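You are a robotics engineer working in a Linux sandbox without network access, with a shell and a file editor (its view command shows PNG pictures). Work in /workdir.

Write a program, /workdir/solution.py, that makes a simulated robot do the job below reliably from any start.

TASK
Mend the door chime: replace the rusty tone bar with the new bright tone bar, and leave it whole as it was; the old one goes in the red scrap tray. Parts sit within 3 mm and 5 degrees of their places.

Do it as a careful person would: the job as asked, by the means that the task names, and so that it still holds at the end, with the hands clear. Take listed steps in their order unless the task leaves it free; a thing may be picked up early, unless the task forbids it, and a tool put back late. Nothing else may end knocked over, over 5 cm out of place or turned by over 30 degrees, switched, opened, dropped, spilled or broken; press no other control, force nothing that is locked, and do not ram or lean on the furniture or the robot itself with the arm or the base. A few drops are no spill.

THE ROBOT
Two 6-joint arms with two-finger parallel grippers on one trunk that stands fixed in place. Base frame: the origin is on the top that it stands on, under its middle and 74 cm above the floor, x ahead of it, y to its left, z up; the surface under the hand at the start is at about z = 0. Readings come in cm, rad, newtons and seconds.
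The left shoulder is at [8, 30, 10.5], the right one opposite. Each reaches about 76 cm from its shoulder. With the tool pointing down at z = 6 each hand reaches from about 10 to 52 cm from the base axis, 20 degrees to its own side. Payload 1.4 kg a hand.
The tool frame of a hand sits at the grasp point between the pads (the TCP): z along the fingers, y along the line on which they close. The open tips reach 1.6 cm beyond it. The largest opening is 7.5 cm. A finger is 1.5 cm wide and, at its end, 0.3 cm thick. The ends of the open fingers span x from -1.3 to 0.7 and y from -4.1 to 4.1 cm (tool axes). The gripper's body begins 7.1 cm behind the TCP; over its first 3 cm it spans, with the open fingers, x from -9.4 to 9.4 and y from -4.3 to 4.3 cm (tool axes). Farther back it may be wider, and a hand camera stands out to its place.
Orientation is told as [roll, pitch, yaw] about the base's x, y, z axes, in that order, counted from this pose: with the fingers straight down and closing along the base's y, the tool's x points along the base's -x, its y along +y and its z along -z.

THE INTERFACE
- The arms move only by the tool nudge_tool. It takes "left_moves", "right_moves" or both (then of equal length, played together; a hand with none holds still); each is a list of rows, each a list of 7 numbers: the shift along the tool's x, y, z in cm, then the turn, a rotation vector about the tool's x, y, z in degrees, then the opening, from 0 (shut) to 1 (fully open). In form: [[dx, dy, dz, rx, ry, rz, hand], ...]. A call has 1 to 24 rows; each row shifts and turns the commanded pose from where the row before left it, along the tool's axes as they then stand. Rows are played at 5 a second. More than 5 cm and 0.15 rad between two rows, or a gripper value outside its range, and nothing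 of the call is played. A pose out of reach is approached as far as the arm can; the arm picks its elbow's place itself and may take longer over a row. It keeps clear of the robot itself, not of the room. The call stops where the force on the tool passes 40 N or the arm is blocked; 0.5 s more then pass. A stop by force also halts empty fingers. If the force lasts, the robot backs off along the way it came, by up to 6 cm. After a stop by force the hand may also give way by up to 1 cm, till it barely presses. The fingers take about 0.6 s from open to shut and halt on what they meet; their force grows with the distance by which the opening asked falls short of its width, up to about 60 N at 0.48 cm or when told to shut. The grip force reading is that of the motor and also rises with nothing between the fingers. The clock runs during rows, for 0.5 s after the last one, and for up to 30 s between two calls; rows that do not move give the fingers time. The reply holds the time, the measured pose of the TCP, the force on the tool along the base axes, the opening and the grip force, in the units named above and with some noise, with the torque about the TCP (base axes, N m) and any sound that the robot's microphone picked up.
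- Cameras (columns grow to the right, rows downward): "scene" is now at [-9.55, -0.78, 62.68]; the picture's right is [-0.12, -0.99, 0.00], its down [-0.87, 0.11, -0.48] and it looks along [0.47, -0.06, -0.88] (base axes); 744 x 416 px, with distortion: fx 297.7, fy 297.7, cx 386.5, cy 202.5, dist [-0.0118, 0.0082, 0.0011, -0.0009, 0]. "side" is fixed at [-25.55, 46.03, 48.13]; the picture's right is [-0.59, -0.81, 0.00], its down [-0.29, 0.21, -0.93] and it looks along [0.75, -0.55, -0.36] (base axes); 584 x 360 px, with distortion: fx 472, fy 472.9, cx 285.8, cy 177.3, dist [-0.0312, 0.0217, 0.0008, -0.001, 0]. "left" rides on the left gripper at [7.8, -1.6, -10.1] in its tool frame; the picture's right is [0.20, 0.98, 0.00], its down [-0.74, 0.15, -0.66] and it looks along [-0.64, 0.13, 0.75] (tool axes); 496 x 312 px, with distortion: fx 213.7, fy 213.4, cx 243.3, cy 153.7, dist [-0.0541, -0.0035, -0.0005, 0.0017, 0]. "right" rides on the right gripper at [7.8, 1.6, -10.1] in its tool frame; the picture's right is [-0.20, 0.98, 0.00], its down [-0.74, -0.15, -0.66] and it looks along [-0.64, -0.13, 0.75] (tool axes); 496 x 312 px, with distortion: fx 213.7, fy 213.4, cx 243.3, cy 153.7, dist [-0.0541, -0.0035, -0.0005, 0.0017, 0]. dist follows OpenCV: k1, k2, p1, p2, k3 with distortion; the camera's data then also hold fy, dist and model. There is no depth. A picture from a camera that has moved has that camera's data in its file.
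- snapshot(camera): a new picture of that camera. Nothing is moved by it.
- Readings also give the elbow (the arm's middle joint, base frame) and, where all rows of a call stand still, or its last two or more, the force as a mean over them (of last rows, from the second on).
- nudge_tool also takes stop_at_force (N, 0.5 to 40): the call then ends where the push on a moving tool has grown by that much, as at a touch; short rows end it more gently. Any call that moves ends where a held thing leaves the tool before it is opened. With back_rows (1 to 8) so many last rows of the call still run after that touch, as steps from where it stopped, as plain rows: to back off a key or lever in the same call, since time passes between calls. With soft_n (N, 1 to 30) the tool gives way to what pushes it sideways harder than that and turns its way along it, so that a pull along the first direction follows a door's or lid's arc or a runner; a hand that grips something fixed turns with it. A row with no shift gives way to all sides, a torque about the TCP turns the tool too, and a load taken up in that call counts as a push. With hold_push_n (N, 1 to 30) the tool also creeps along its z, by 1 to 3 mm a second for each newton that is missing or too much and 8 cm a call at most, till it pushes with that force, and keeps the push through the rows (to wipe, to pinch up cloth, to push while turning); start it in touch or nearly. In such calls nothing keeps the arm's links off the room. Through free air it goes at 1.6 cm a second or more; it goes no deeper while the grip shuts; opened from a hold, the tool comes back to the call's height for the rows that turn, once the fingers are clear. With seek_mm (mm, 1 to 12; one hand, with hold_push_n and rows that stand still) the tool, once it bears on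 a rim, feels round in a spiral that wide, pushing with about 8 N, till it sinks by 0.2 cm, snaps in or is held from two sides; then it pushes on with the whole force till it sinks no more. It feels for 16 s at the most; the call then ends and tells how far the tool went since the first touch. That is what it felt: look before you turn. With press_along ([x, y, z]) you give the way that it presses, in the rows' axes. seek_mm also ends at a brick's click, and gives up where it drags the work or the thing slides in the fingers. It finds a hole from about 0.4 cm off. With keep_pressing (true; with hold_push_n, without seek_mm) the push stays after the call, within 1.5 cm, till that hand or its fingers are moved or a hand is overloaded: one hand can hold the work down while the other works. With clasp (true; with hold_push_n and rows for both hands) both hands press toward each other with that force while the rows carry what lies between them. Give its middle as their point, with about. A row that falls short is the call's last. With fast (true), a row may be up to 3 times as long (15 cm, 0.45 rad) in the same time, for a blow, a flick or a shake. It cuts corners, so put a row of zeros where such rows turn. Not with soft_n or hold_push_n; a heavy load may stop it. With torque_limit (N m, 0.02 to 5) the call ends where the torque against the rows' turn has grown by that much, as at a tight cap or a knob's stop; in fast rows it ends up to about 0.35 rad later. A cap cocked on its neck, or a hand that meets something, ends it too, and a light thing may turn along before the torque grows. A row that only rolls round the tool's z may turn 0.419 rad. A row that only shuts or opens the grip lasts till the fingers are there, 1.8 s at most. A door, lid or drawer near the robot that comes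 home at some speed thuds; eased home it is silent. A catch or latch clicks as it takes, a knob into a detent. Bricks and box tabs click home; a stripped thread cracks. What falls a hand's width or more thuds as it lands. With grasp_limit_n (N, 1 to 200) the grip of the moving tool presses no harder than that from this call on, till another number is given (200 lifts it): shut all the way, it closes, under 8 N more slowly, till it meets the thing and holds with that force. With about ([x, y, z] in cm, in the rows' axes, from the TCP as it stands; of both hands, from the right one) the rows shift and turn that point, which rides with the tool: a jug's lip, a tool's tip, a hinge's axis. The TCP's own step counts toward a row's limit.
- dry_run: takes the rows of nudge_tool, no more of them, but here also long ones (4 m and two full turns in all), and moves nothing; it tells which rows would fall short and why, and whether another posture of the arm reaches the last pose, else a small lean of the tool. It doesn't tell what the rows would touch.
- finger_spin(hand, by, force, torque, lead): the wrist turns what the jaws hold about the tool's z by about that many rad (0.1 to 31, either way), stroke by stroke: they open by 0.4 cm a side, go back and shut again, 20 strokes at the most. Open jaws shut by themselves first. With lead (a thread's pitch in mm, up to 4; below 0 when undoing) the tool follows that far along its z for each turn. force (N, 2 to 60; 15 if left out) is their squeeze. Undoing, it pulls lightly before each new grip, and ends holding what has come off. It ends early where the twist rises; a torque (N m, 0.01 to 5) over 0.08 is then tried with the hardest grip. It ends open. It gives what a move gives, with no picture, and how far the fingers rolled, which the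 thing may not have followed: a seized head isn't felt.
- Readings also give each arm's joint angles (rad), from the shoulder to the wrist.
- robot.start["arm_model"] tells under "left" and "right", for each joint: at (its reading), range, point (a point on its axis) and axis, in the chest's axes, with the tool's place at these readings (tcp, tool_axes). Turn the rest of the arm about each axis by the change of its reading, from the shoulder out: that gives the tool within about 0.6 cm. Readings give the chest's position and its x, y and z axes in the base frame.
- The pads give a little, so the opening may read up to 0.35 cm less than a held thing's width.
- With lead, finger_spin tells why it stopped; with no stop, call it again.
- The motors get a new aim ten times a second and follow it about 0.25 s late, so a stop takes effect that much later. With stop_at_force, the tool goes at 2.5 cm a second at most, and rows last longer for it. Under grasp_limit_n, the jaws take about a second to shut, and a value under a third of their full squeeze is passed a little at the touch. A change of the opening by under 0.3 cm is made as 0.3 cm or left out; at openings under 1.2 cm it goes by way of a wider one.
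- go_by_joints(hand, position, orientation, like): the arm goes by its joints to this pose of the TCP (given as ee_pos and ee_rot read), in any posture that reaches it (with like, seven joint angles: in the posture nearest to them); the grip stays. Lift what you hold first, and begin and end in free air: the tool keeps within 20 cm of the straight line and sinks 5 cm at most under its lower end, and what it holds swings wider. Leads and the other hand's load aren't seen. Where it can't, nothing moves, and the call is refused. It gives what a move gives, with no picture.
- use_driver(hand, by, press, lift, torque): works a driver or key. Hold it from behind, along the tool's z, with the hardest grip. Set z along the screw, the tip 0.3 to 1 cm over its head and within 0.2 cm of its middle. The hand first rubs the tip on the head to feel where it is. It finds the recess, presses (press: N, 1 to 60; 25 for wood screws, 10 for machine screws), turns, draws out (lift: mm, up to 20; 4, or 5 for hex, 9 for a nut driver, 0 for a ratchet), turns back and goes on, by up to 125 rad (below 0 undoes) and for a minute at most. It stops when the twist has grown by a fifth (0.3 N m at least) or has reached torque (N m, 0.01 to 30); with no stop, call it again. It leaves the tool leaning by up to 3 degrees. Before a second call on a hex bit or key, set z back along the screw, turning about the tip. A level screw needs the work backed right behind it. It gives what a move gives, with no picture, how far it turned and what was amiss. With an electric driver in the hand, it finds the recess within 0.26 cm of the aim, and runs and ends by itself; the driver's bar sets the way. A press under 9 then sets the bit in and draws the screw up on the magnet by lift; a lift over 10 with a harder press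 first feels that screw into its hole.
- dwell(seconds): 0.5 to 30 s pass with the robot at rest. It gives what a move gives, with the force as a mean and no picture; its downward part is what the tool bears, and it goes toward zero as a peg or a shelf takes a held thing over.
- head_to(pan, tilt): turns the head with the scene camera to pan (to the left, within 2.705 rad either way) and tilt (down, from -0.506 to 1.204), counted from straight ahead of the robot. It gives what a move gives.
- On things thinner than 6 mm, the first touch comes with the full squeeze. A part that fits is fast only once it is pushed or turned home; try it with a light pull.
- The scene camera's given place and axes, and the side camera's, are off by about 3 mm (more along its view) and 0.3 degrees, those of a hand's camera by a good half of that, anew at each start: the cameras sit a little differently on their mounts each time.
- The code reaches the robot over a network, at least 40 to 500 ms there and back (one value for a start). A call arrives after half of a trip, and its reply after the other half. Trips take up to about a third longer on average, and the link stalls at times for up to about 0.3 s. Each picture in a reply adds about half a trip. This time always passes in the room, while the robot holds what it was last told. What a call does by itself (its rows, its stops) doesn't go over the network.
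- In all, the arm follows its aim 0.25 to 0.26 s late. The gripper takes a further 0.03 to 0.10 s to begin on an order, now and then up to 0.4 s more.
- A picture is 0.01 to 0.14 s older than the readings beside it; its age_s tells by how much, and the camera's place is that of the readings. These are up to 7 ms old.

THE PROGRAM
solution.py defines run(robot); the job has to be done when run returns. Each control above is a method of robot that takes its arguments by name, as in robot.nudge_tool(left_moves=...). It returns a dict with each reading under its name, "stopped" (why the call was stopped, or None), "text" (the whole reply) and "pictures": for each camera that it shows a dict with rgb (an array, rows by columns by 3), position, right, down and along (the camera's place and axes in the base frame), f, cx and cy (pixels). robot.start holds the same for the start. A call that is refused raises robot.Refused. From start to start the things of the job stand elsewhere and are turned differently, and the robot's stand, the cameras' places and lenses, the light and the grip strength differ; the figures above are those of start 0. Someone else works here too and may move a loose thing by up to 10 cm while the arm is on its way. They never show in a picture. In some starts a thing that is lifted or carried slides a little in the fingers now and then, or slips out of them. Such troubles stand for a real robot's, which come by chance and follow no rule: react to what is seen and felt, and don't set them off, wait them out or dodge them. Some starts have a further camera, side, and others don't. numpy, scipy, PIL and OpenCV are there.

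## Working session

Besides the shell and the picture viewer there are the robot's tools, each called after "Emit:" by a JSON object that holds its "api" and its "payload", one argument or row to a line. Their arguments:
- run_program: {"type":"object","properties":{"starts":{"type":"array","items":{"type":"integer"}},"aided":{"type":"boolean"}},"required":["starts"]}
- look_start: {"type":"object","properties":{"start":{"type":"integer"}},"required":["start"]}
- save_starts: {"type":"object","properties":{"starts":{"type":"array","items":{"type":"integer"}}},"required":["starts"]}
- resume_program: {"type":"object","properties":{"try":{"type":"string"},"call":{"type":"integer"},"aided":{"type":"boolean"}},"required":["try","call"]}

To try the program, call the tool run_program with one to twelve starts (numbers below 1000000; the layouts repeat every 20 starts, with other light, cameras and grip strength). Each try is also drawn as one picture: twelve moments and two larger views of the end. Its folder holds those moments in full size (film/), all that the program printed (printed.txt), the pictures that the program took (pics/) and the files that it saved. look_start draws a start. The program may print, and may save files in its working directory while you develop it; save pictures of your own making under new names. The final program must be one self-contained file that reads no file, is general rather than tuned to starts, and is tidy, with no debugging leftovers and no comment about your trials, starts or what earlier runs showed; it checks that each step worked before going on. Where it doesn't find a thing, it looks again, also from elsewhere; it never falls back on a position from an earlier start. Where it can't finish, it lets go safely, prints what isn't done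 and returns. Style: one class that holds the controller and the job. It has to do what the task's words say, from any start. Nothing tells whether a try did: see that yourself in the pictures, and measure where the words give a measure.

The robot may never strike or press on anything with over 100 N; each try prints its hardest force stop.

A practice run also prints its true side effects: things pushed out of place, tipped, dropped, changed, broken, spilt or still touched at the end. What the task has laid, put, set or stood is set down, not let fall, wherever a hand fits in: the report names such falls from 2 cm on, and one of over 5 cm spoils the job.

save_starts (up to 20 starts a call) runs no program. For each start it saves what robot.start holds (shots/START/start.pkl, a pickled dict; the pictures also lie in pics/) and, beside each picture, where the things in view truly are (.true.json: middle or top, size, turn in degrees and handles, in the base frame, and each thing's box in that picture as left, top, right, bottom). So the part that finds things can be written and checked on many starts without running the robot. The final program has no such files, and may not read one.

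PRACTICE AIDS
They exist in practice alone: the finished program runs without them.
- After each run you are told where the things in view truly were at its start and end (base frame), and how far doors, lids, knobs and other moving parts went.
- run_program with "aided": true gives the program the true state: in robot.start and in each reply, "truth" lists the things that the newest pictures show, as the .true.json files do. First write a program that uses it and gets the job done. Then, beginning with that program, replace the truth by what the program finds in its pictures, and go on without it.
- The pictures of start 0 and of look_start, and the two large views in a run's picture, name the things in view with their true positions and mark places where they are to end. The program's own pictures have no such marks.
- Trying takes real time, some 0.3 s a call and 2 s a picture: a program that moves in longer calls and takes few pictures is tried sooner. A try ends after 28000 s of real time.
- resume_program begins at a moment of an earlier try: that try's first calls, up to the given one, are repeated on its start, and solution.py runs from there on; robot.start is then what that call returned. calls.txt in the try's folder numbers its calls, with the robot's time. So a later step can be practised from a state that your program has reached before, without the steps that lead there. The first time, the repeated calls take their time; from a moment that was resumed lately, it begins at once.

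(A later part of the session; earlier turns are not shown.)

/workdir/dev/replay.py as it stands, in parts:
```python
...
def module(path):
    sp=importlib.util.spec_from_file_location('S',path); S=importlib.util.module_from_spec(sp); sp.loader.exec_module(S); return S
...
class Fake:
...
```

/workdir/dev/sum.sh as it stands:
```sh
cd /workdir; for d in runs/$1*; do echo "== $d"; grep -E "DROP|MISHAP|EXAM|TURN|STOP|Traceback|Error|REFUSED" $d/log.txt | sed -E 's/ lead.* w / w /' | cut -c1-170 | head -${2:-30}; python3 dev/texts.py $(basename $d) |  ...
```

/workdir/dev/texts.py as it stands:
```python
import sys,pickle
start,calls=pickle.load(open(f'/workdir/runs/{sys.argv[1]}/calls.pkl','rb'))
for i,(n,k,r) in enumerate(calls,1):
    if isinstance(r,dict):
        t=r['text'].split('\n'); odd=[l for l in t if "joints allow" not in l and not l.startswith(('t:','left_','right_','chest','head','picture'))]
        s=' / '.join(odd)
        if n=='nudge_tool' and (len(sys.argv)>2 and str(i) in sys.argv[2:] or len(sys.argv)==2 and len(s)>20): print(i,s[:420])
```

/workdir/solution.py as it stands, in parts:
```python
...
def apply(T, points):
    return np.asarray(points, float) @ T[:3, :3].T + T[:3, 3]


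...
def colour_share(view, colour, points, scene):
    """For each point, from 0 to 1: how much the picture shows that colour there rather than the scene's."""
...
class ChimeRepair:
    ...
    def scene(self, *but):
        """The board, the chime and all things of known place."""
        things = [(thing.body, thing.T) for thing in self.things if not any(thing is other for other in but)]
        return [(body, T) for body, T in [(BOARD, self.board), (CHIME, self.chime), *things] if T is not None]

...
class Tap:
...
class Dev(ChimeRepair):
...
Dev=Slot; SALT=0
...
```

```bash
cd /workdir; awk '$1>=150 && $1<=215' runs/030_start28/log.txt | awk '!/ see / || (/ see / && $7>0.6)' | cut -c1-175 | grep -v " sink " | sed -n 1,75p
```

```text
151 205.2 move r tip [3.28 -17.68 3.35] lead [0.06 -0.04 -0.46] F [0.7 0.1 2.4] w 0.23 thing [3.62 -21.91 3.55][-0.4 -75.8 -1.7] off [-0.43 0.08 -0.03]
152 205.2 look right sc 0.95 sup 63 x [-0.03 0.12 -0.09][-0.1 0.0 -0.0] g [0.7 0.7 0.7]
152 205.2 see rusty bar sc 0.67 sup 17 at [3.48 -21.98 3.61][-1.5 -75.5 -2.1] x [-0.28 0.03 0.21][-0.6 0.5 -0.8]
159 212.6 move r tip [3.73 -17.68 4.56] lead [-0.09 0.00 0.40] F [2.9 0.6 0.0] w 3.33 off [-0.04 -0.02 -0.75]
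160 212.6 look right sc 0.91 sup 111 x [-0.02 0.03 -0.02][0.0 -0.0 -0.1] g [0.7 0.7 0.7]
162 215.4 move r tip [3.64 -17.66 7.82] lead [-0.04 0.05 0.52] F [-1.1 -0.2 0.0] w 4.46 off [-0.15 -0.05 -0.93]
163 220.3 move r tip [3.38 -25.83 3.97] lead [-0.01 -0.04 0.20] F [0.8 0.4 0.2] w 3.83 off [0.03 0.02 -0.44]
164 220.3 look right sc 0.73 sup 24 x [0.03 -0.07 0.11][0.1 0.1 -0.0] g [0.7 0.7 0.7]
164 220.3 see rusty bar sc 0.88 sup 47 at [3.96 -21.07 1.77][2.4 0.0 -0.7] x [0.38 0.80 0.57][2.4 0.1 1.9]
165 225.0 move r tip [3.94 -25.17 2.21] lead [0.02 0.08 -0.16] F [-0.8 0.0 -0.5] w 3.83 off [0.02 -0.12 -0.14]
166 225.0 look right sc 0.96 sup 27 x [0.03 -0.03 0.12][0.1 0.1 0.0] g [0.7 0.7 0.7]
166 225.0 see rusty bar sc 0.78 sup 44 at [3.97 -21.00 1.76][2.8 -0.0 -0.6] x [0.01 0.07 -0.00][0.4 -0.0 0.1]
167 226.6 settled r tip [3.95 -25.04 2.21] lead [0.02 0.11 -0.05] F [0.6 0.2 0.6] w 3.33 off [0.01 -0.06 -0.11]
174 233.2 gripped r tip [3.93 -24.90 1.38] lead [0.02 0.01 -0.64] F [0.8 -1.0 3.1] w 2.15 
175 233.2 look right sc 1.00 sup 19 x [0.02 -0.04 0.09][0.1 0.1 -0.0] g [0.6 0.6 0.6]
175 233.2 see rusty bar sc 0.82 sup 30 at [3.96 -20.91 1.77][2.8 -0.0 -0.6] x [-0.01 0.09 0.01][0.0 -0.0 0.0]
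176 234.5 move r tip [3.88 -24.90 1.49] lead [0.03 -0.03 0.03] F [-0.7 -0.5 -1.2] w 2.15 thing [3.92 -20.92 1.79][2.8 -0.0 -0.7] off [-0.01 -0.01 -0.28]
176 234.5 MISHAP the rusty bar has to be set down and taken anew
177 235.9 move r tip [4.02 -25.87 2.30] lead [0.04 -0.16 -0.09] F [-1.2 0.3 -0.2] w 2.15 thing [4.01 -21.87 2.44][0.5 -0.3 -0.1] off [-0.00 0.12 -0.19]
178 235.9 look right sc 0.93 sup 22 x [0.02 -0.04 0.06][0.1 0.1 0.0] g [0.8 0.7 0.8]
178 235.9 see rusty bar sc 0.89 sup 32 at [4.00 -21.79 2.54][1.4 -0.3 0.2] x [-0.00 0.16 -0.01][0.8 0.1 0.2]
186 243.7 move r tip [4.18 -26.14 3.32] lead [0.12 -0.04 0.47] F [0.1 -0.5 0.7] w 3.33 off [-0.10 0.00 -0.73]
187 243.7 look right sc 0.84 sup 24 x [0.02 -0.01 0.07][0.1 0.1 0.0] g [0.7 0.7 0.7]
187 243.7 see rusty bar sc 0.94 sup 52 at [4.04 -21.98 1.22][-0.0 0.0 0.1] x [0.01 -0.07 0.02][-0.0 0.0 -0.1]
189 246.6 move r tip [4.18 -26.17 6.67] lead [0.04 -0.03 0.46] F [-0.7 0.9 0.3] w 4.42 off [-0.01 -0.01 -0.75]
190 250.7 move r tip [4.14 -26.14 4.41] lead [-0.06 0.11 -0.23] F [-1.5 -0.1 -0.9] w 3.83 off [0.08 -0.17 0.01]
191 250.7 look right sc 0.94 sup 32 x [0.01 0.02 0.07][0.0 0.1 -0.1] g [0.7 0.6 0.6]
191 250.7 see rusty bar sc 0.92 sup 49 at [4.04 -21.85 1.35][0.9 -0.0 0.3] x [-0.00 0.12 0.13][1.0 -0.0 0.2]
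192 258.7 move r tip [3.98 -18.04 4.11] lead [0.06 0.13 0.05] F [-1.0 0.2 0.1] w 3.83 off [-0.04 -0.18 -0.30]
193 258.7 look right sc 0.92 sup 62 x [0.00 0.02 0.04][0.1 0.1 -0.1] g [0.7 0.7 0.7]
194 260.1 move r tip [4.17 -17.97 2.38] lead [-0.12 0.07 -0.29] F [-0.2 -0.5 0.6] w 3.83 off [0.14 -0.11 0.07]
195 260.1 look right sc 1.00 sup 49 x [0.01 -0.01 0.03][0.0 0.0 -0.0] g [0.7 0.6 0.7]
195 260.1 see rusty bar sc 0.85 sup 41 at [4.05 -21.87 1.27][0.9 -0.0 0.1] x [0.02 -0.01 -0.08][-0.1 -0.0 -0.1]
195 260.1 MISHAP the rusty bar is no longer in its place
197 263.0 move r tip [4.12 -18.00 5.58] lead [0.01 -0.05 0.51] F [-1.1 0.5 -0.8] w 4.92 off [0.02 0.01 -0.75]
198 267.4 move r tip [4.16 -15.94 4.51] lead [-0.10 0.06 -0.27] F [-0.8 -0.6 0.4] w 3.83 off [0.13 -0.09 0.10]
199 267.4 look right sc 0.94 sup 81 x [-0.01 0.02 0.03][0.1 0.1 -0.1] g [0.7 0.6 0.7]
199 267.4 see rusty bar sc 0.86 sup 31 at [4.06 -21.80 1.25][0.8 -0.1 0.1] x [0.03 0.06 -0.10][-0.2 -0.0 -0.1]
199 267.4 see rusty bar sc 0.86 sup 31 at [4.06 -21.78 1.26][-0.0 -0.1 0.1] x [-0.20 -0.58 0.06][-0.0 -0.1 -0.1]
199 267.4 see rusty bar sc 0.86 sup 31 at [4.06 -21.78 1.26][-0.0 -0.1 0.1] x [-0.20 -0.58 0.06][-0.0 -0.1 -0.1]
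199 267.4 see rusty bar sc 0.83 sup 27 at [4.06 -21.13 1.28][0.4 -0.2 0.1] x [-0.20 2.06 0.08][0.4 -0.2 -0.1]
199 267.4 see rusty bar sc 0.74 sup 29 at [4.05 -18.84 1.33][3.7 0.1 0.3] x [-0.20 0.35 -0.25][0.1 0.1 0.2]
199 267.4 see rusty bar sc 0.73 sup 22 at [4.05 -17.18 1.33][1.9 -0.1 0.2] x [-0.20 0.02 -0.33][-2.5 -0.1 0.1]
199 267.4 see rusty bar sc 0.77 sup 24 at [4.05 -17.67 1.29][0.5 0.0 0.1] x [-0.19 -0.00 0.09][0.5 0.0 -0.1]
199 267.4 see rusty bar sc 0.75 sup 23 at [4.05 -17.66 1.37][2.7 -0.1 0.2] x [-0.20 0.02 -0.30][-1.7 -0.1 0.1]
199 267.4 see rusty bar sc 0.86 sup 31 at [4.07 -21.78 1.21][0.9 -0.1 0.2] x [-0.19 -2.10 -0.37][-2.7 -0.1 0.0]
199 267.4 see rusty bar sc 0.68 sup 27 at [4.04 -16.05 1.39][3.5 -0.3 0.5] x [-0.20 -0.37 -0.46][-2.7 -0.3 0.3]
199 267.4 see rusty bar sc 0.86 sup 31 at [4.06 -21.78 1.26][0.0 -0.1 0.1] x [-0.20 -0.11 0.06][0.0 -0.1 -0.1]
199 267.4 see rusty bar sc 0.75 sup 28 at [4.04 -16.01 1.40][2.4 -0.4 0.3] x [-0.20 0.15 -0.32][-2.6 -0.4 0.1]
199 267.4 see rusty bar sc 0.75 sup 23 at [4.05 -18.14 1.34][2.1 -0.1 0.2] x [-0.20 0.02 -0.28][-1.9 -0.1 0.1]
199 267.4 see rusty bar sc 0.86 sup 31 at [4.06 -21.80 1.28][0.2 -0.3 0.1] x [-0.20 2.91 0.08][0.2 -0.3 -0.1]
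199 267.4 see rusty bar sc 0.86 sup 31 at [4.06 -21.80 1.28][0.2 -0.3 0.1] x [-0.20 2.91 0.08][0.2 -0.3 -0.1]
199 267.4 see rusty bar sc 0.65 sup 18 at [4.06 -24.24 1.24][0.6 -0.3 0.1] x [-0.20 2.48 0.04][0.6 -0.3 -0.0]
199 267.4 see rusty bar sc 0.86 sup 31 at [4.06 -21.79 1.27][0.0 -0.2 0.1] x [-0.20 0.93 0.07][0.0 -0.2 -0.1]
199 267.4 see rusty bar sc 0.97 sup 35 at [4.06 -21.77 1.27][-0.6 -0.3 0.0] x [-0.20 -1.05 -0.28][-3.9 -0.3 -0.1]
200 274.8 move r tip [3.95 -25.54 3.84] lead [0.10 -0.24 0.31] F [0.5 -0.6 -0.1] w 3.83 off [-0.11 0.23 -0.56]
201 274.8 look right sc 0.95 sup 28 x [0.00 -0.02 -0.00][0.0 0.0 0.0] g [0.7 0.7 0.7]
201 274.8 see rusty bar sc 0.97 sup 53 at [4.04 -22.02 1.26][-0.1 -0.3 0.0] x [-0.02 -0.24 -0.01][0.5 -0.0 -0.0]
202 279.6 move r tip [4.04 -26.08 2.43] lead [0.04 0.01 -0.34] F [-1.2 -0.1 -0.6] w 3.83 off [-0.02 -0.07 0.13]
203 279.6 look right sc 0.89 sup 20 x [0.01 -0.01 0.05][0.0 0.0 0.0] g [0.7 0.6 0.7]
203 279.6 see rusty bar sc 0.92 sup 50 at [4.04 -22.01 1.27][0.0 -0.3 0.0] x [0.00 0.01 0.01][0.1 0.0 -0.0]
206 282.8 settled r tip [4.16 -26.02 2.35] lead [0.07 0.03 0.01] F [-0.7 0.0 -0.3] w 3.33 off [0.12 -0.01 0.04]
212 288.8 gripped r tip [4.07 -26.04 1.39] lead [-0.02 0.03 -0.38] F [-0.3 -0.1 0.6] w 2.15 
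213 288.8 look right sc 0.90 sup 14 x [0.00 -0.02 0.03][0.0 0.0 0.0] g [0.8 0.8 0.9]
213 288.8 see rusty bar sc 0.84 sup 30 at [4.07 -21.97 1.28][0.0 -0.3 0.5] x [0.03 0.04 0.01][0.0 0.0 0.5]
214 289.9 move r tip [4.06 -26.08 1.38] lead [0.02 -0.01 0.07] F [-0.8 0.5 -0.7] w 2.15 thing [4.07 -22.01 1.27][0.0 -0.3 0.5] off [-0.01 -0.04 -0.30]
214 289.9 MISHAP the rusty bar has to be set down and taken anew
215 290.8 move r tip [3.61 -26.11 1.67] lead [0.34 -0.01 0.78] F [-0.3 -0.7 -2.0] w 2.15 thing [3.64 -22.04 1.56][-0.1 0.7 0.2] off [-0.32 -0.04 -1.04]
```

```bash
cd /workdir; sh dev/sum.sh 030 | cut -c1-170 | sed -n 1,30p
```

```text
== runs/030_start21
104 132.3 DROP r tip [-3.39 0.82 5.33] w 2.08 thing [-3.40 0.84 5.56][-0.5 -0.1 0.3] rusty bar
106 134.3 MISHAP the rusty bar slipped out of the fingers
122 155.7 MISHAP the fingers did not get down beside the rusty bar
141 185.5 MISHAP the rusty bar has to be set down and taken anew
156 201.8 MISHAP the rusty bar is not where it was set down
208 281.3 DROP r tip [-3.52 -2.73 5.54] w 2.11 thing [-3.52 -2.72 5.85][-0.2 -0.2 0.5] bright bar
210 283.7 MISHAP the bright bar slipped out of the fingers
227 305.8 MISHAP the bright bar slipped out of the fingers
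257 381.3 MISHAP the bright bar is nowhere to be seen
297 482.3 MISHAP the bright bar is nowhere to be seen
308 500.3 MISHAP the fingers did not get down beside the bright bar
332 564.4 MISHAP the left hand was stopped
345 606.2 MISHAP the right hand met something on its way
359 624.3 MISHAP the fingers missed the bright bar
332 left hand : row 18 (row 18: the arm would meet the robot's body; short by 1.9 cm and 0.035 rad)
== runs/030_start23
123 182.3 DROP r tip [-3.31 1.55 5.58] w 2.12 thing [-3.31 1.54 5.92][0.1 0.0 0.1] rusty bar
125 184.9 MISHAP the rusty bar slipped out of the fingers
141 210.3 MISHAP the rusty bar has to be set down and taken anew
194   STOP stopped in row 9 (right hand): the held thing left the tool; the commanded pose is now the measured one
194 285.1 MISHAP the bright bar slipped out of the fingers
== runs/030_start28
131 170.5 DROP l tip [-3.52 2.67 5.15] w 2.11 thing [-3.52 2.64 5.63][0.5 0.4 0.0] rusty bar
133 172.8 MISHAP the rusty bar slipped out of the fingers
149 198.9 MISHAP the rusty bar has to be set down and taken anew
176 234.5 MISHAP the rusty bar has to be set down and taken anew
195 260.1 MISHAP the rusty bar is no longer in its place
214 289.9 MISHAP the rusty bar has to be set down and taken anew
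238 327.1 MISHAP the rusty bar is no longer in its place
```

```bash
cd /workdir; awk '$1>=211 && $1<=250' runs/030_start21/log.txt | awk '!/ see / || (/ see / && $7>0.8)' | cut -c1-175 | sed -n 1,70p; RAW=1 NC=3 SC=1.2 python dev/replay.py 030_start21 215 225 231 >/dev/null 2>&1
```

```text
212 286.2 move r tip [-3.57 -3.16 8.56] lead [0.09 -0.04 0.40] F [-0.3 0.2 -1.4] w 1.09 off [0.03 -0.03 -0.60]
213 288.1 move r tip [-3.66 -6.12 13.53] lead [0.09 -0.10 0.25] F [-1.0 -1.4 0.5] w 7.50 off [-0.02 0.03 -0.47]
214 288.1 look right sc 0.99 sup 154 x [0.06 -0.00 0.04][-0.0 -0.0 0.1] g [0.9 0.9 0.9]
214 288.1 see bright bar sc 0.85 sup 17 at [-16.53 -2.62 0.87][-3.7 -2.1 88.1] x [3.47 -0.19 0.87][-3.7 0.8 3.3]
214 288.1 see bright bar sc 0.85 sup 36 at [-2.22 -2.60 2.91][0.4 -0.4 -0.1] x [0.10 0.08 0.41][0.4 -0.4 0.2]
214 288.1 see bright bar sc 0.93 sup 48 at [-2.27 -2.95 4.03][2.3 -29.2 -0.3] x [0.03 -0.25 -0.47][-8.8 1.4 -2.4]
214 288.1 see bright bar sc 0.97 sup 49 at [-2.21 -2.95 3.52][-1.5 -25.9 0.1] x [0.22 1.77 -0.50][-16.7 0.7 -3.6]
214 288.1 see bright bar sc 0.96 sup 49 at [-2.24 -3.06 3.78][-2.8 -28.3 0.2] x [0.08 -2.37 -0.72][-2.8 1.7 -0.3]
214 288.1 see bright bar sc 0.84 sup 45 at [-2.27 -3.40 4.06][-1.0 -29.9 0.0] x [0.19 3.31 0.24][-10.2 0.6 -2.5]
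214 288.1 see bright bar sc 0.85 sup 17 at [-16.50 -2.71 0.99][-5.0 -2.1 87.4] x [3.52 -0.82 0.99][-4.7 1.4 7.7]
215 292.8 move r tip [-2.11 -7.00 5.86] lead [0.02 -0.12 -0.07] F [0.3 -0.1 0.8] w 3.79 off [0.11 -0.04 -0.14]
216 292.8 look right sc 1.00 sup 88 x [0.01 -0.01 0.05][-0.0 0.0 -0.0] g [0.8 0.7 0.8]
216 292.8 see bright bar sc 0.97 sup 61 at [-2.20 -2.99 3.48][-1.4 -26.0 0.3] x [0.00 -0.04 -0.04][0.0 -0.2 0.2]
217 295.0 move r tip [-2.17 -7.03 3.73] lead [0.09 -0.08 -0.08] F [-0.1 -1.2 1.2] w 3.79 off [0.03 -0.03 -0.13]
218 295.0 look right sc 0.99 sup 74 x [-0.01 -0.00 0.04][-0.1 -0.1 -0.0] g [0.7 0.7 0.7]
218 295.0 see bright bar sc 0.98 sup 64 at [-2.21 -3.03 3.40][-1.5 -26.1 0.3] x [-0.01 -0.04 -0.08][-0.0 -0.1 -0.0]
218 295.0 settled r tip [-2.17 -7.04 3.76] lead [0.09 -0.08 -0.08] F [-0.1 -1.2 1.2] w 3.79 off [0.03 0.00 -0.02]
219 296.5 sink r tip [-2.17 -7.07 3.21] lead [0.07 -0.04 -0.15] F [-0.6 0.2 0.7] w 3.30 off [0.03 -0.03 0.89]
220 297.5 sink r tip [-2.18 -6.99 2.82] lead [0.06 -0.10 -0.36] F [0.6 0.4 3.5] w 3.30 off [0.02 0.06 0.50]
221 298.4 sink r tip [-2.17 -6.99 2.81] lead [0.03 -0.14 -0.75] F [-0.3 2.0 7.9] w 3.30 off [0.03 0.06 0.49]
222 299.2 sink r tip [-2.16 -7.03 2.81] lead [-0.00 -0.14 -1.14] F [0.7 1.4 10.1] w 3.31 off [0.04 0.02 0.49]
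223 300.1 sink r tip [-2.13 -7.06 2.81] lead [-0.05 -0.13 -1.52] F [-0.2 1.5 12.0] w 3.31 off [0.06 -0.02 0.49]
225 302.4 gripped r tip [-2.33 -7.06 2.83] lead [0.21 -0.02 -0.53] F [-1.2 0.1 3.9] w 2.01 
226 302.4 look right sc 0.99 sup 82 x [-0.03 0.01 0.04][-0.0 0.0 -0.1] g [0.7 0.7 0.7]
226 302.4 see bright bar sc 0.85 sup 28 at [-2.23 -3.01 3.42][-1.4 -26.1 0.2] x [-0.03 0.02 0.02][0.0 -0.0 -0.0]
227 305.8 MISHAP the bright bar slipped out of the fingers
229 308.5 move r tip [-2.08 -11.63 6.55] lead [0.23 0.04 0.34] F [-0.9 0.7 0.0] w 1.36 off [-0.15 -0.15 -0.57]
230 310.4 move r tip [-2.23 -8.90 13.69] lead [0.17 0.11 0.10] F [-0.5 -1.3 -0.4] w 7.50 off [-0.09 -0.22 -0.31]
231 310.4 look right sc 0.99 sup 155 x [0.01 0.04 0.02][-0.0 -0.0 -0.1] g [0.9 0.8 0.9]
231 310.4 see bright bar sc 0.83 sup 39 at [3.25 -1.71 5.29][-4.1 15.2 -2.0] x [1.38 -1.27 0.80][-4.5 -14.7 -0.7]
232 315.8 move r tip [2.95 -1.99 7.89] lead [0.41 0.16 0.06] F [-0.8 -0.7 -0.4] w 3.79 off [-0.30 -0.25 -0.25]
233 315.8 look right sc 0.95 sup 160 x [-0.03 -0.01 -0.00][0.0 0.0 -0.1] g [0.8 0.7 0.8]
233 315.8 see bright bar sc 0.83 sup 57 at [3.69 -1.47 5.00][-3.4 16.3 -1.0] x [0.44 0.25 -0.30][0.8 1.1 0.9]
233 315.8 see bright bar sc 1.00 sup 15 at [-5.20 0.31 1.46][0.2 -0.2 0.1] x [1.66 0.01 -0.44][0.2 -0.2 0.3]
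233 315.8 see bright bar sc 0.84 sup 35 at [-6.49 -3.85 3.38][-0.8 -7.5 0.5] x [0.41 -0.15 1.19][-0.9 10.2 0.6]
233 315.8 see bright bar sc 0.88 sup 36 at [-6.67 -3.91 3.43][-0.5 7.7 0.4] x [0.23 -0.69 1.53][-0.5 7.7 0.6]
233 315.8 see bright bar sc 0.86 sup 37 at [-5.89 5.87 4.97][3.7 -4.4 -2.0] x [0.98 -1.96 2.77][4.0 13.2 -1.3]
234 320.9 move r tip [-6.58 -5.92 5.79] lead [0.22 -0.02 0.13] F [-0.1 0.3 -0.1] w 3.79 off [-0.10 -0.05 -0.33]
235 320.9 look right sc 0.93 sup 71 x [-0.02 0.04 0.02][-0.0 0.0 -0.0] g [0.7 0.6 0.7]
236 328.4 move r tip [-14.17 -4.00 9.10] lead [-0.01 -0.13 0.11] F [0.2 0.5 0.4] w 3.79 off [-0.01 0.24 -0.10]
237 328.4 look right sc 0.99 sup 81 x [0.02 0.32 0.05][-0.0 0.5 -0.0] g [0.8 0.8 0.8]
237 328.4 see bright bar sc 0.81 sup 43 at [-10.73 3.35 3.74][-0.5 24.8 -0.6] x [-0.14 0.12 -0.06][-0.6 -5.2 -0.3]
237 328.4 see bright bar sc 1.00 sup 45 at [-8.69 0.56 5.04][-0.2 46.7 -0.3] x [1.95 -0.66 1.21][-0.3 16.7 -0.0]
237 328.4 see bright bar sc 1.00 sup 53 at [-11.38 5.99 3.61][-0.2 55.5 -0.5] x [-0.74 0.76 -0.24][-0.4 25.5 -0.2]
237 328.4 see bright bar sc 1.00 sup 43 at [-8.63 -0.29 4.98][-0.1 46.8 -0.1] x [2.02 0.49 1.15][-0.1 16.8 0.2]
237 328.4 see bright bar sc 1.00 sup 53 at [-11.31 7.04 3.51][-0.0 55.5 -0.1] x [-0.67 -0.19 -0.34][-0.1 25.5 0.1]
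237 328.4 see bright bar sc 0.96 sup 47 at [-11.47 9.57 3.73][-0.1 55.4 -0.2] x [-0.84 0.62 -0.12][-0.2 25.4 0.0]
237 328.4 see bright bar sc 1.00 sup 51 at [-11.32 6.86 3.52][-0.0 55.5 -0.1] x [-0.68 -0.09 -0.33][-0.1 25.5 0.1]
237 328.4 see bright bar sc 0.96 sup 50 at [-11.23 10.66 3.39][-0.2 55.4 -0.3] x [-0.61 -0.29 -0.45][-0.3 25.4 -0.0]
237 328.4 see bright bar sc 1.00 sup 51 at [-11.36 5.28 3.58][-0.1 55.5 -0.3] x [-0.71 0.33 -0.27][-0.2 25.5 -0.1]
237 328.4 see bright bar sc 0.93 sup 40 at [-11.22 12.52 3.36][-0.1 55.2 -0.0] x [-0.60 -0.43 -0.48][-0.1 25.2 0.2]
237 328.4 see bright bar sc 1.00 sup 45 at [-8.67 -0.10 5.02][-0.2 46.8 -0.2] x [1.98 0.20 1.19][-0.2 16.8 0.1]
237 328.4 see bright bar sc 0.88 sup 44 at [-10.72 1.76 3.72][-0.6 24.6 -0.7] x [-0.12 0.05 -0.08][-0.8 -5.4 -0.3]
237 328.4 see bright bar sc 1.00 sup 49 at [-11.33 3.86 3.53][-0.2 55.5 -0.5] x [-0.68 0.14 -0.31][-0.4 25.5 -0.3]
238 335.1 move r tip [-4.02 -30.08 12.09] lead [0.29 -0.20 -0.02] F [0.1 -0.3 -0.4] w 3.79 off [-0.38 0.19 -0.30]
239 335.1 look scene sc 0.99 sup 85 x [0.07 0.12 0.34][-0.1 -0.0 0.1] g [1.1 1.1 1.1]
239 335.1 see scrap tray sc 0.85 sup 32 at [-2.54 25.81 2.02][0.0 0.0 -0.1] x [-0.13 -0.20 -0.00][0.0 0.0 0.1]
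239 335.1 see bright bar sc 0.90 sup 11 at [28.73 -21.52 0.00][-0.1 -0.2 73.6] x [-0.16 0.02 0.00][-0.2 -0.1 -1.2]
239 335.1 see bright bar sc 0.92 sup 12 at [26.66 -20.78 -0.17][0.3 0.0 75.0] x [0.01 0.21 -0.17][0.2 -0.1 0.2]
239 335.1 see bright bar sc 0.87 sup 23 at [19.23 -12.18 -0.27][-0.1 1.8 -1.1] x [-0.30 0.43 -0.27][-0.1 1.8 -0.9]
239 335.1 see bright bar sc 0.87 sup 23 at [19.23 -12.18 -0.27][-0.1 1.8 -1.1] x [-0.30 0.43 -0.27][-0.1 1.8 -0.9]
239 335.1 see bright bar sc 0.92 sup 12 at [19.46 -13.03 -0.37][-0.7 -0.4 -0.6] x [-0.07 1.58 -0.37][-0.7 -0.4 -0.3]
239 335.1 see bright bar sc 0.83 sup 15 at [19.22 -15.53 -0.49][2.4 -0.9 -1.5] x [-0.31 1.07 -0.49][2.4 -0.9 -1.3]
239 335.1 see bright bar sc 0.82 sup 17 at [19.12 -9.40 -0.06][0.3 -0.5 -0.6] x [-0.43 -0.79 -0.06][0.3 -0.5 -0.4]
240 341.8 move r tip [1.55 -2.97 13.69] lead [0.39 0.17 0.07] F [-0.9 0.0 -0.4] w 7.50 off [-0.32 -0.29 -0.31]
241 341.8 look right sc 0.99 sup 141 x [0.00 -0.00 0.01][0.0 -0.0 -0.0] g [0.9 0.9 0.9]
241 341.8 see bright bar sc 0.83 sup 10 at [19.25 -4.91 -0.17][0.2 -1.2 0.2] x [-0.87 0.56 -0.17][0.2 -1.2 0.4]
241 341.8 see bright bar sc 0.81 sup 12 at [19.30 -7.04 -0.25][0.2 -0.7 0.0] x [-0.82 0.43 -0.25][0.2 -0.7 0.2]
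241 341.8 see bright bar sc 0.81 sup 29 at [19.02 -1.80 -0.08][3.7 2.3 1.2] x [-1.11 0.13 -0.08][3.7 2.3 1.4]
242 346.0 move r tip [-6.01 -14.57 10.70] lead [0.01 -0.19 0.15] F [0.6 0.4 1.7] w 7.50 off [0.15 0.07 -0.30]
```

```bash
cd /workdir; RAW=1 NC=3 SC=1.2 python dev/replay.py 030_start21 218 226 231 233 235 241 >/dev/null 2>&1; python dev/texts.py 030_start21 227 | cut -c1-600
```

```text
227 
```

View /tmp/a.png

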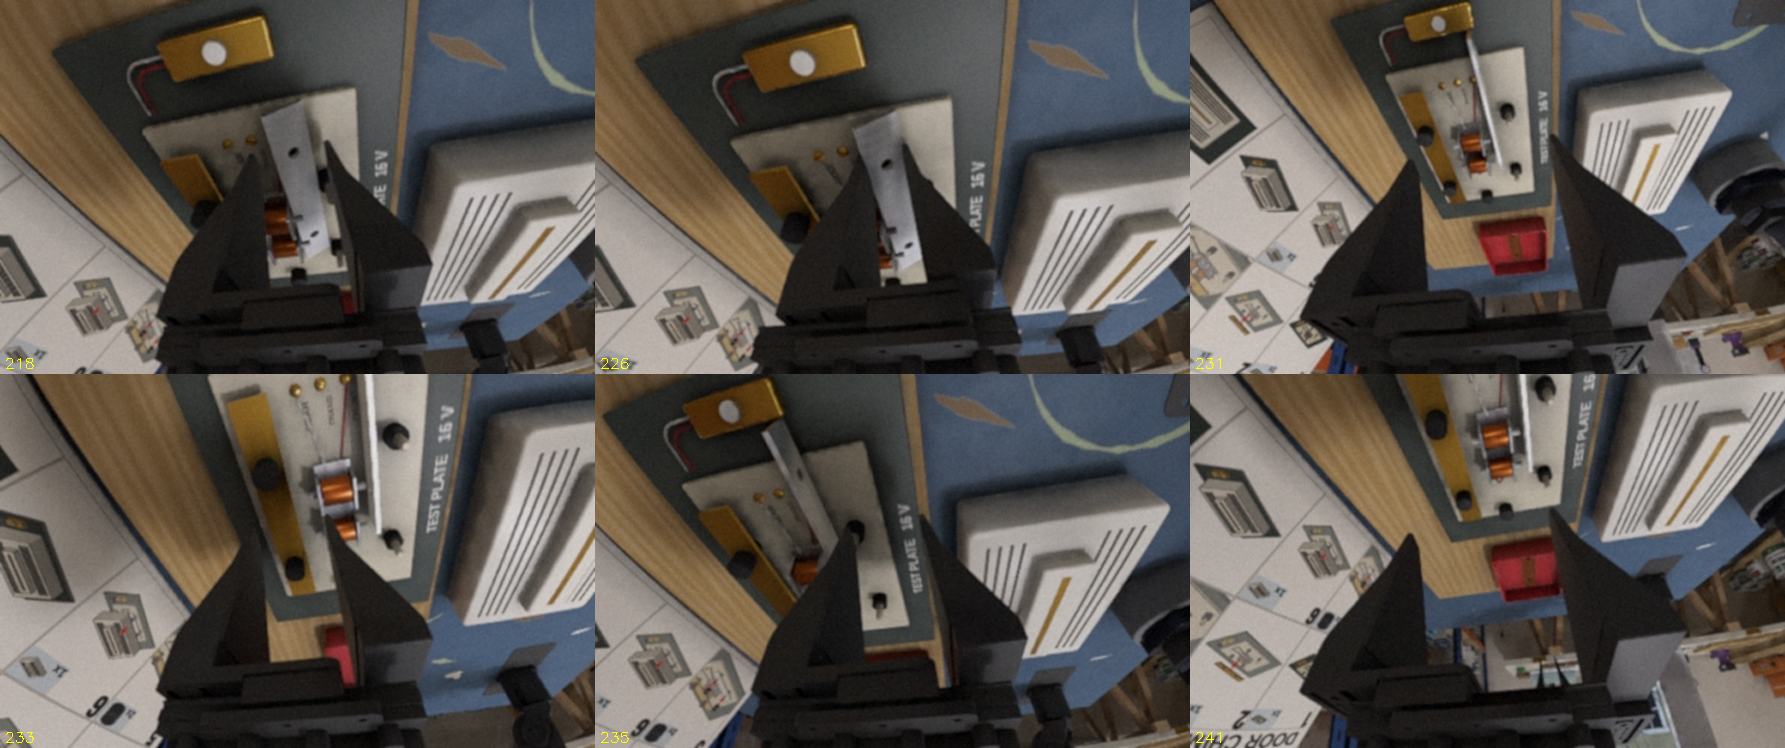

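```bash
cd /workdir; cat > /tmp/p.py <<'E'
import sys,io,contextlib; sys.path.insert(0,'/workdir/dev')
from replay import *
run=sys.argv[1]
S=module(f'/workdir/runs/{run}/solution.py'); tap=S.Tap(Fake(run,10**6)); job=S.Dev(tap)
out=[]; orig=job.plausible
def pl(thing,view,T):
    r=orig(thing,view,T)
    if thing is job.bright and r:
        a,b=np.meshgrid((-0.6,0.6),np.linspace(-0.8,0.8,13))
        top=S.apply(T,np.dstack([a,b,np.ones_like(b)])*thing.plan.high)
        sh=S.colour_share(view,thing.plan.colour,top,job.scene(thing))
        out.append((tap.n,round(float(np.nanmean(sh)),2),S.apply(S.inv(job.chime),T[:3,3]).round(1).tolist()))
    return r
job.plausible=pl
with contextlib.redirect_stdout(io.StringIO()):
    try: job.run()
    except BaseException as e: pass
seen={}
for n,s,p in out: seen.setdefault((n,tuple(np.round(np.array(p)/3))),(n,s,p))
print(run,*list(seen.values())[:22],sep='\n   ')
E
nproc; grep -l "bright bar slipped" runs/0[23]*/log.txt | cut -d/ -f2 | awk '$0>="021"' | xargs -P 8 -n 1 timeout 500 python /tmp/p.py 2>&1 | cut -c1-60 | paste - - - | column -t -s$'\t' | head -70
```

```text
2bash: column: command not found
```

```bash
cd /workdir; grep -l "bright bar slipped" runs/0[23]*/log.txt | cut -d/ -f2 | awk '$0>="021"' | tee /tmp/l.txt | xargs -P 2 -n 1 timeout 250 python /tmp/p.py > /tmp/o.txt 2>&1; cat /tmp/l.txt | xargs; cut -c1-50 /tmp/o.txt | paste - - - - | head -50
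```

```text
023_start20 024_start34 025_start21 025_start34 027_start21 029_start28 030_start21 030_start23
024_start34	   (132, 0.76, [-2.6, -26.1, 1.9])	   (148, 0.6, [-3.8, -10.5, 3.4])	   (148, 0.62, [-11.6, -3.1, 6.9])
   (148, 0.29, [-11.3, -3.2, 4.0])	   (148, 0.41, [-12.8, 2.5, 4.4])	   (148, 0.6, [-3.8, -10.4, 3.5])	   (150, 0.61, [-3.8, -10.5, 3.4])
   (165, 0.6, [-11.8, -2.8, 6.7])	   (165, 0.41, [-12.3, -4.0, 4.1])	   (165, 0.51, [-3.9, -6.7, 4.5])	   (165, 0.5, [-3.8, -5.9, 4.4])
   (167, 0.53, [-3.9, -6.5, 4.4])	   (181, 0.47, [-2.3, -1.3, 3.7])	   (183, 0.4, [-2.1, -0.9, 3.1])	   (193, 0.46, [-2.2, -1.0, 3.1])
   (202, 0.4, [-2.2, -0.9, 3.1])	   (214, 0.53, [-2.3, -0.9, 3.2])	   (225, 0.4, [-2.2, -1.0, 3.1])	023_start20
   (250, 0.72, [-2.6, -25.7, 1.9])	   (261, 0.75, [-2.9, -21.1, 2.1])	   (263, 0.75, [-3.0, -21.1, 2.0])	025_start21
   (145, 0.76, [-2.8, -26.2, 2.1])	   (161, 0.76, [-3.2, -26.3, 2.5])	   (163, 0.67, [-3.2, -26.2, 2.3])	   (181, 0.6, [-3.9, -8.3, 3.5])
   (181, 0.8, [-3.6, -16.4, 2.9])	   (183, 0.54, [-3.9, -8.2, 3.3])	025_start34	   (181, 0.77, [-2.7, -26.0, 1.9])
   (197, 0.74, [-3.7, -13.7, 2.3])	   (197, 0.66, [-4.0, -11.4, 2.5])	   (199, 0.7, [-3.6, -14.5, 2.2])	   (209, 0.73, [-3.6, -14.5, 2.2])
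   (222, 0.72, [-3.6, -14.3, 2.1])	   (233, 0.72, [-3.6, -14.4, 2.2])	   (249, 0.72, [-4.0, -12.6, 2.4])	   (249, 0.38, [-4.8, -3.1, 5.2])
   (249, 0.43, [-16.9, -7.6, 4.2])	   (251, 0.58, [-3.9, -13.1, 2.3])	029_start28	   (189, 0.78, [-2.5, -25.7, 2.1])
   (206, 0.46, [-2.2, -2.6, 2.6])	   (206, 0.47, [-11.9, -0.7, 6.2])	   (206, 0.41, [-12.7, 2.2, 3.9])	   (208, 0.45, [-2.2, -3.2, 3.5])
   (218, 0.43, [-2.2, -3.2, 3.5])	   (226, 0.43, [-2.2, -3.1, 3.4])	   (234, 0.43, [-2.2, -3.1, 3.4])	   (242, 0.43, [-2.2, -3.1, 3.4])
   (250, 0.43, [-2.2, -3.1, 3.4])	027_start21	   (140, 0.68, [-2.5, -25.5, 2.1])	   (153, 0.46, [-2.2, -2.4, 2.9])
   (155, 0.4, [-2.2, -2.6, 3.3])	   (168, 0.48, [-2.2, -2.6, 3.1])	   (185, 0.42, [-2.2, -2.5, 3.1])	   (195, 0.39, [-2.2, -2.6, 3.2])
   (208, 0.47, [-2.2, -2.5, 3.3])	   (227, 0.43, [-7.0, -6.3, 3.5])	   (227, 0.0, [3.1, -0.6, 5.6])	   (229, 0.43, [-14.7, -4.3, 6.2])
   (231, 0.32, [-8.8, 0.6, 4.9])	   (231, 0.44, [-11.5, 7.6, 3.6])	   (231, 0.11, [-10.9, 6.8, 3.5])	   (231, 0.43, [-10.4, 3.3, 0.6])
   (237, 0.34, [-0.5, -10.8, 3.1])	   (237, 0.4, [2.3, -4.5, 4.7])	   (237, 0.33, [2.0, -6.1, 3.8])	   (237, 0.5, [3.4, -9.0, 3.6])
   (237, 0.52, [3.5, -10.7, 2.9])	   (241, 0.47, [2.1, 2.8, 4.2])	   (241, 0.04, [1.1, 6.6, 4.1])	   (241, 0.45, [2.3, 1.4, 4.7])
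030_start23	   (186, 0.75, [-2.6, -25.7, 2.2])	   (198, 0.76, [-3.0, -21.1, 2.4])	   (200, 0.74, [-3.1, -21.3, 2.3])
030_start21	   (198, 0.74, [-2.5, -25.5, 2.1])	   (214, 0.46, [-2.2, -2.6, 2.9])	   (216, 0.45, [-2.2, -3.0, 3.5])
   (231, 0.0, [3.3, -1.7, 5.3])	   (233, 0.61, [-6.5, -3.8, 3.4])	   (233, 0.37, [-5.9, 5.9, 5.0])	   (233, 0.32, [1.8, 4.8, 4.0])
   (235, 0.4, [-14.1, -4.2, 6.4])	   (237, 0.33, [-8.7, 0.6, 5.0])	   (237, 0.73, [-11.4, 6.0, 3.6])	   (237, 0.74, [-11.5, 9.6, 3.7])
   (237, 0.74, [-11.2, 10.7, 3.4])	   (237, 0.45, [-20.0, -2.0, 7.1])	   (237, 0.06, [-10.7, 1.8, 3.7])	   (253, 0.41, [-12.4, 3.3, 4.6])
   (253, 0.31, [-11.9, 1.3, 3.8])	   (263, 0.79, [-25.7, 8.0, -0.1])	   (265, 0.78, [-25.9, 20.9, 2.4])	   (267, 0.59, [-15.3, 13.8, 5.2])
   (269, 0.8, [-27.6, 17.8, 1.3])	   (271, 0.74, [-25.7, 15.0, -0.2])	   (271, 0.78, [-25.8, 7.1, -0.4])	
```

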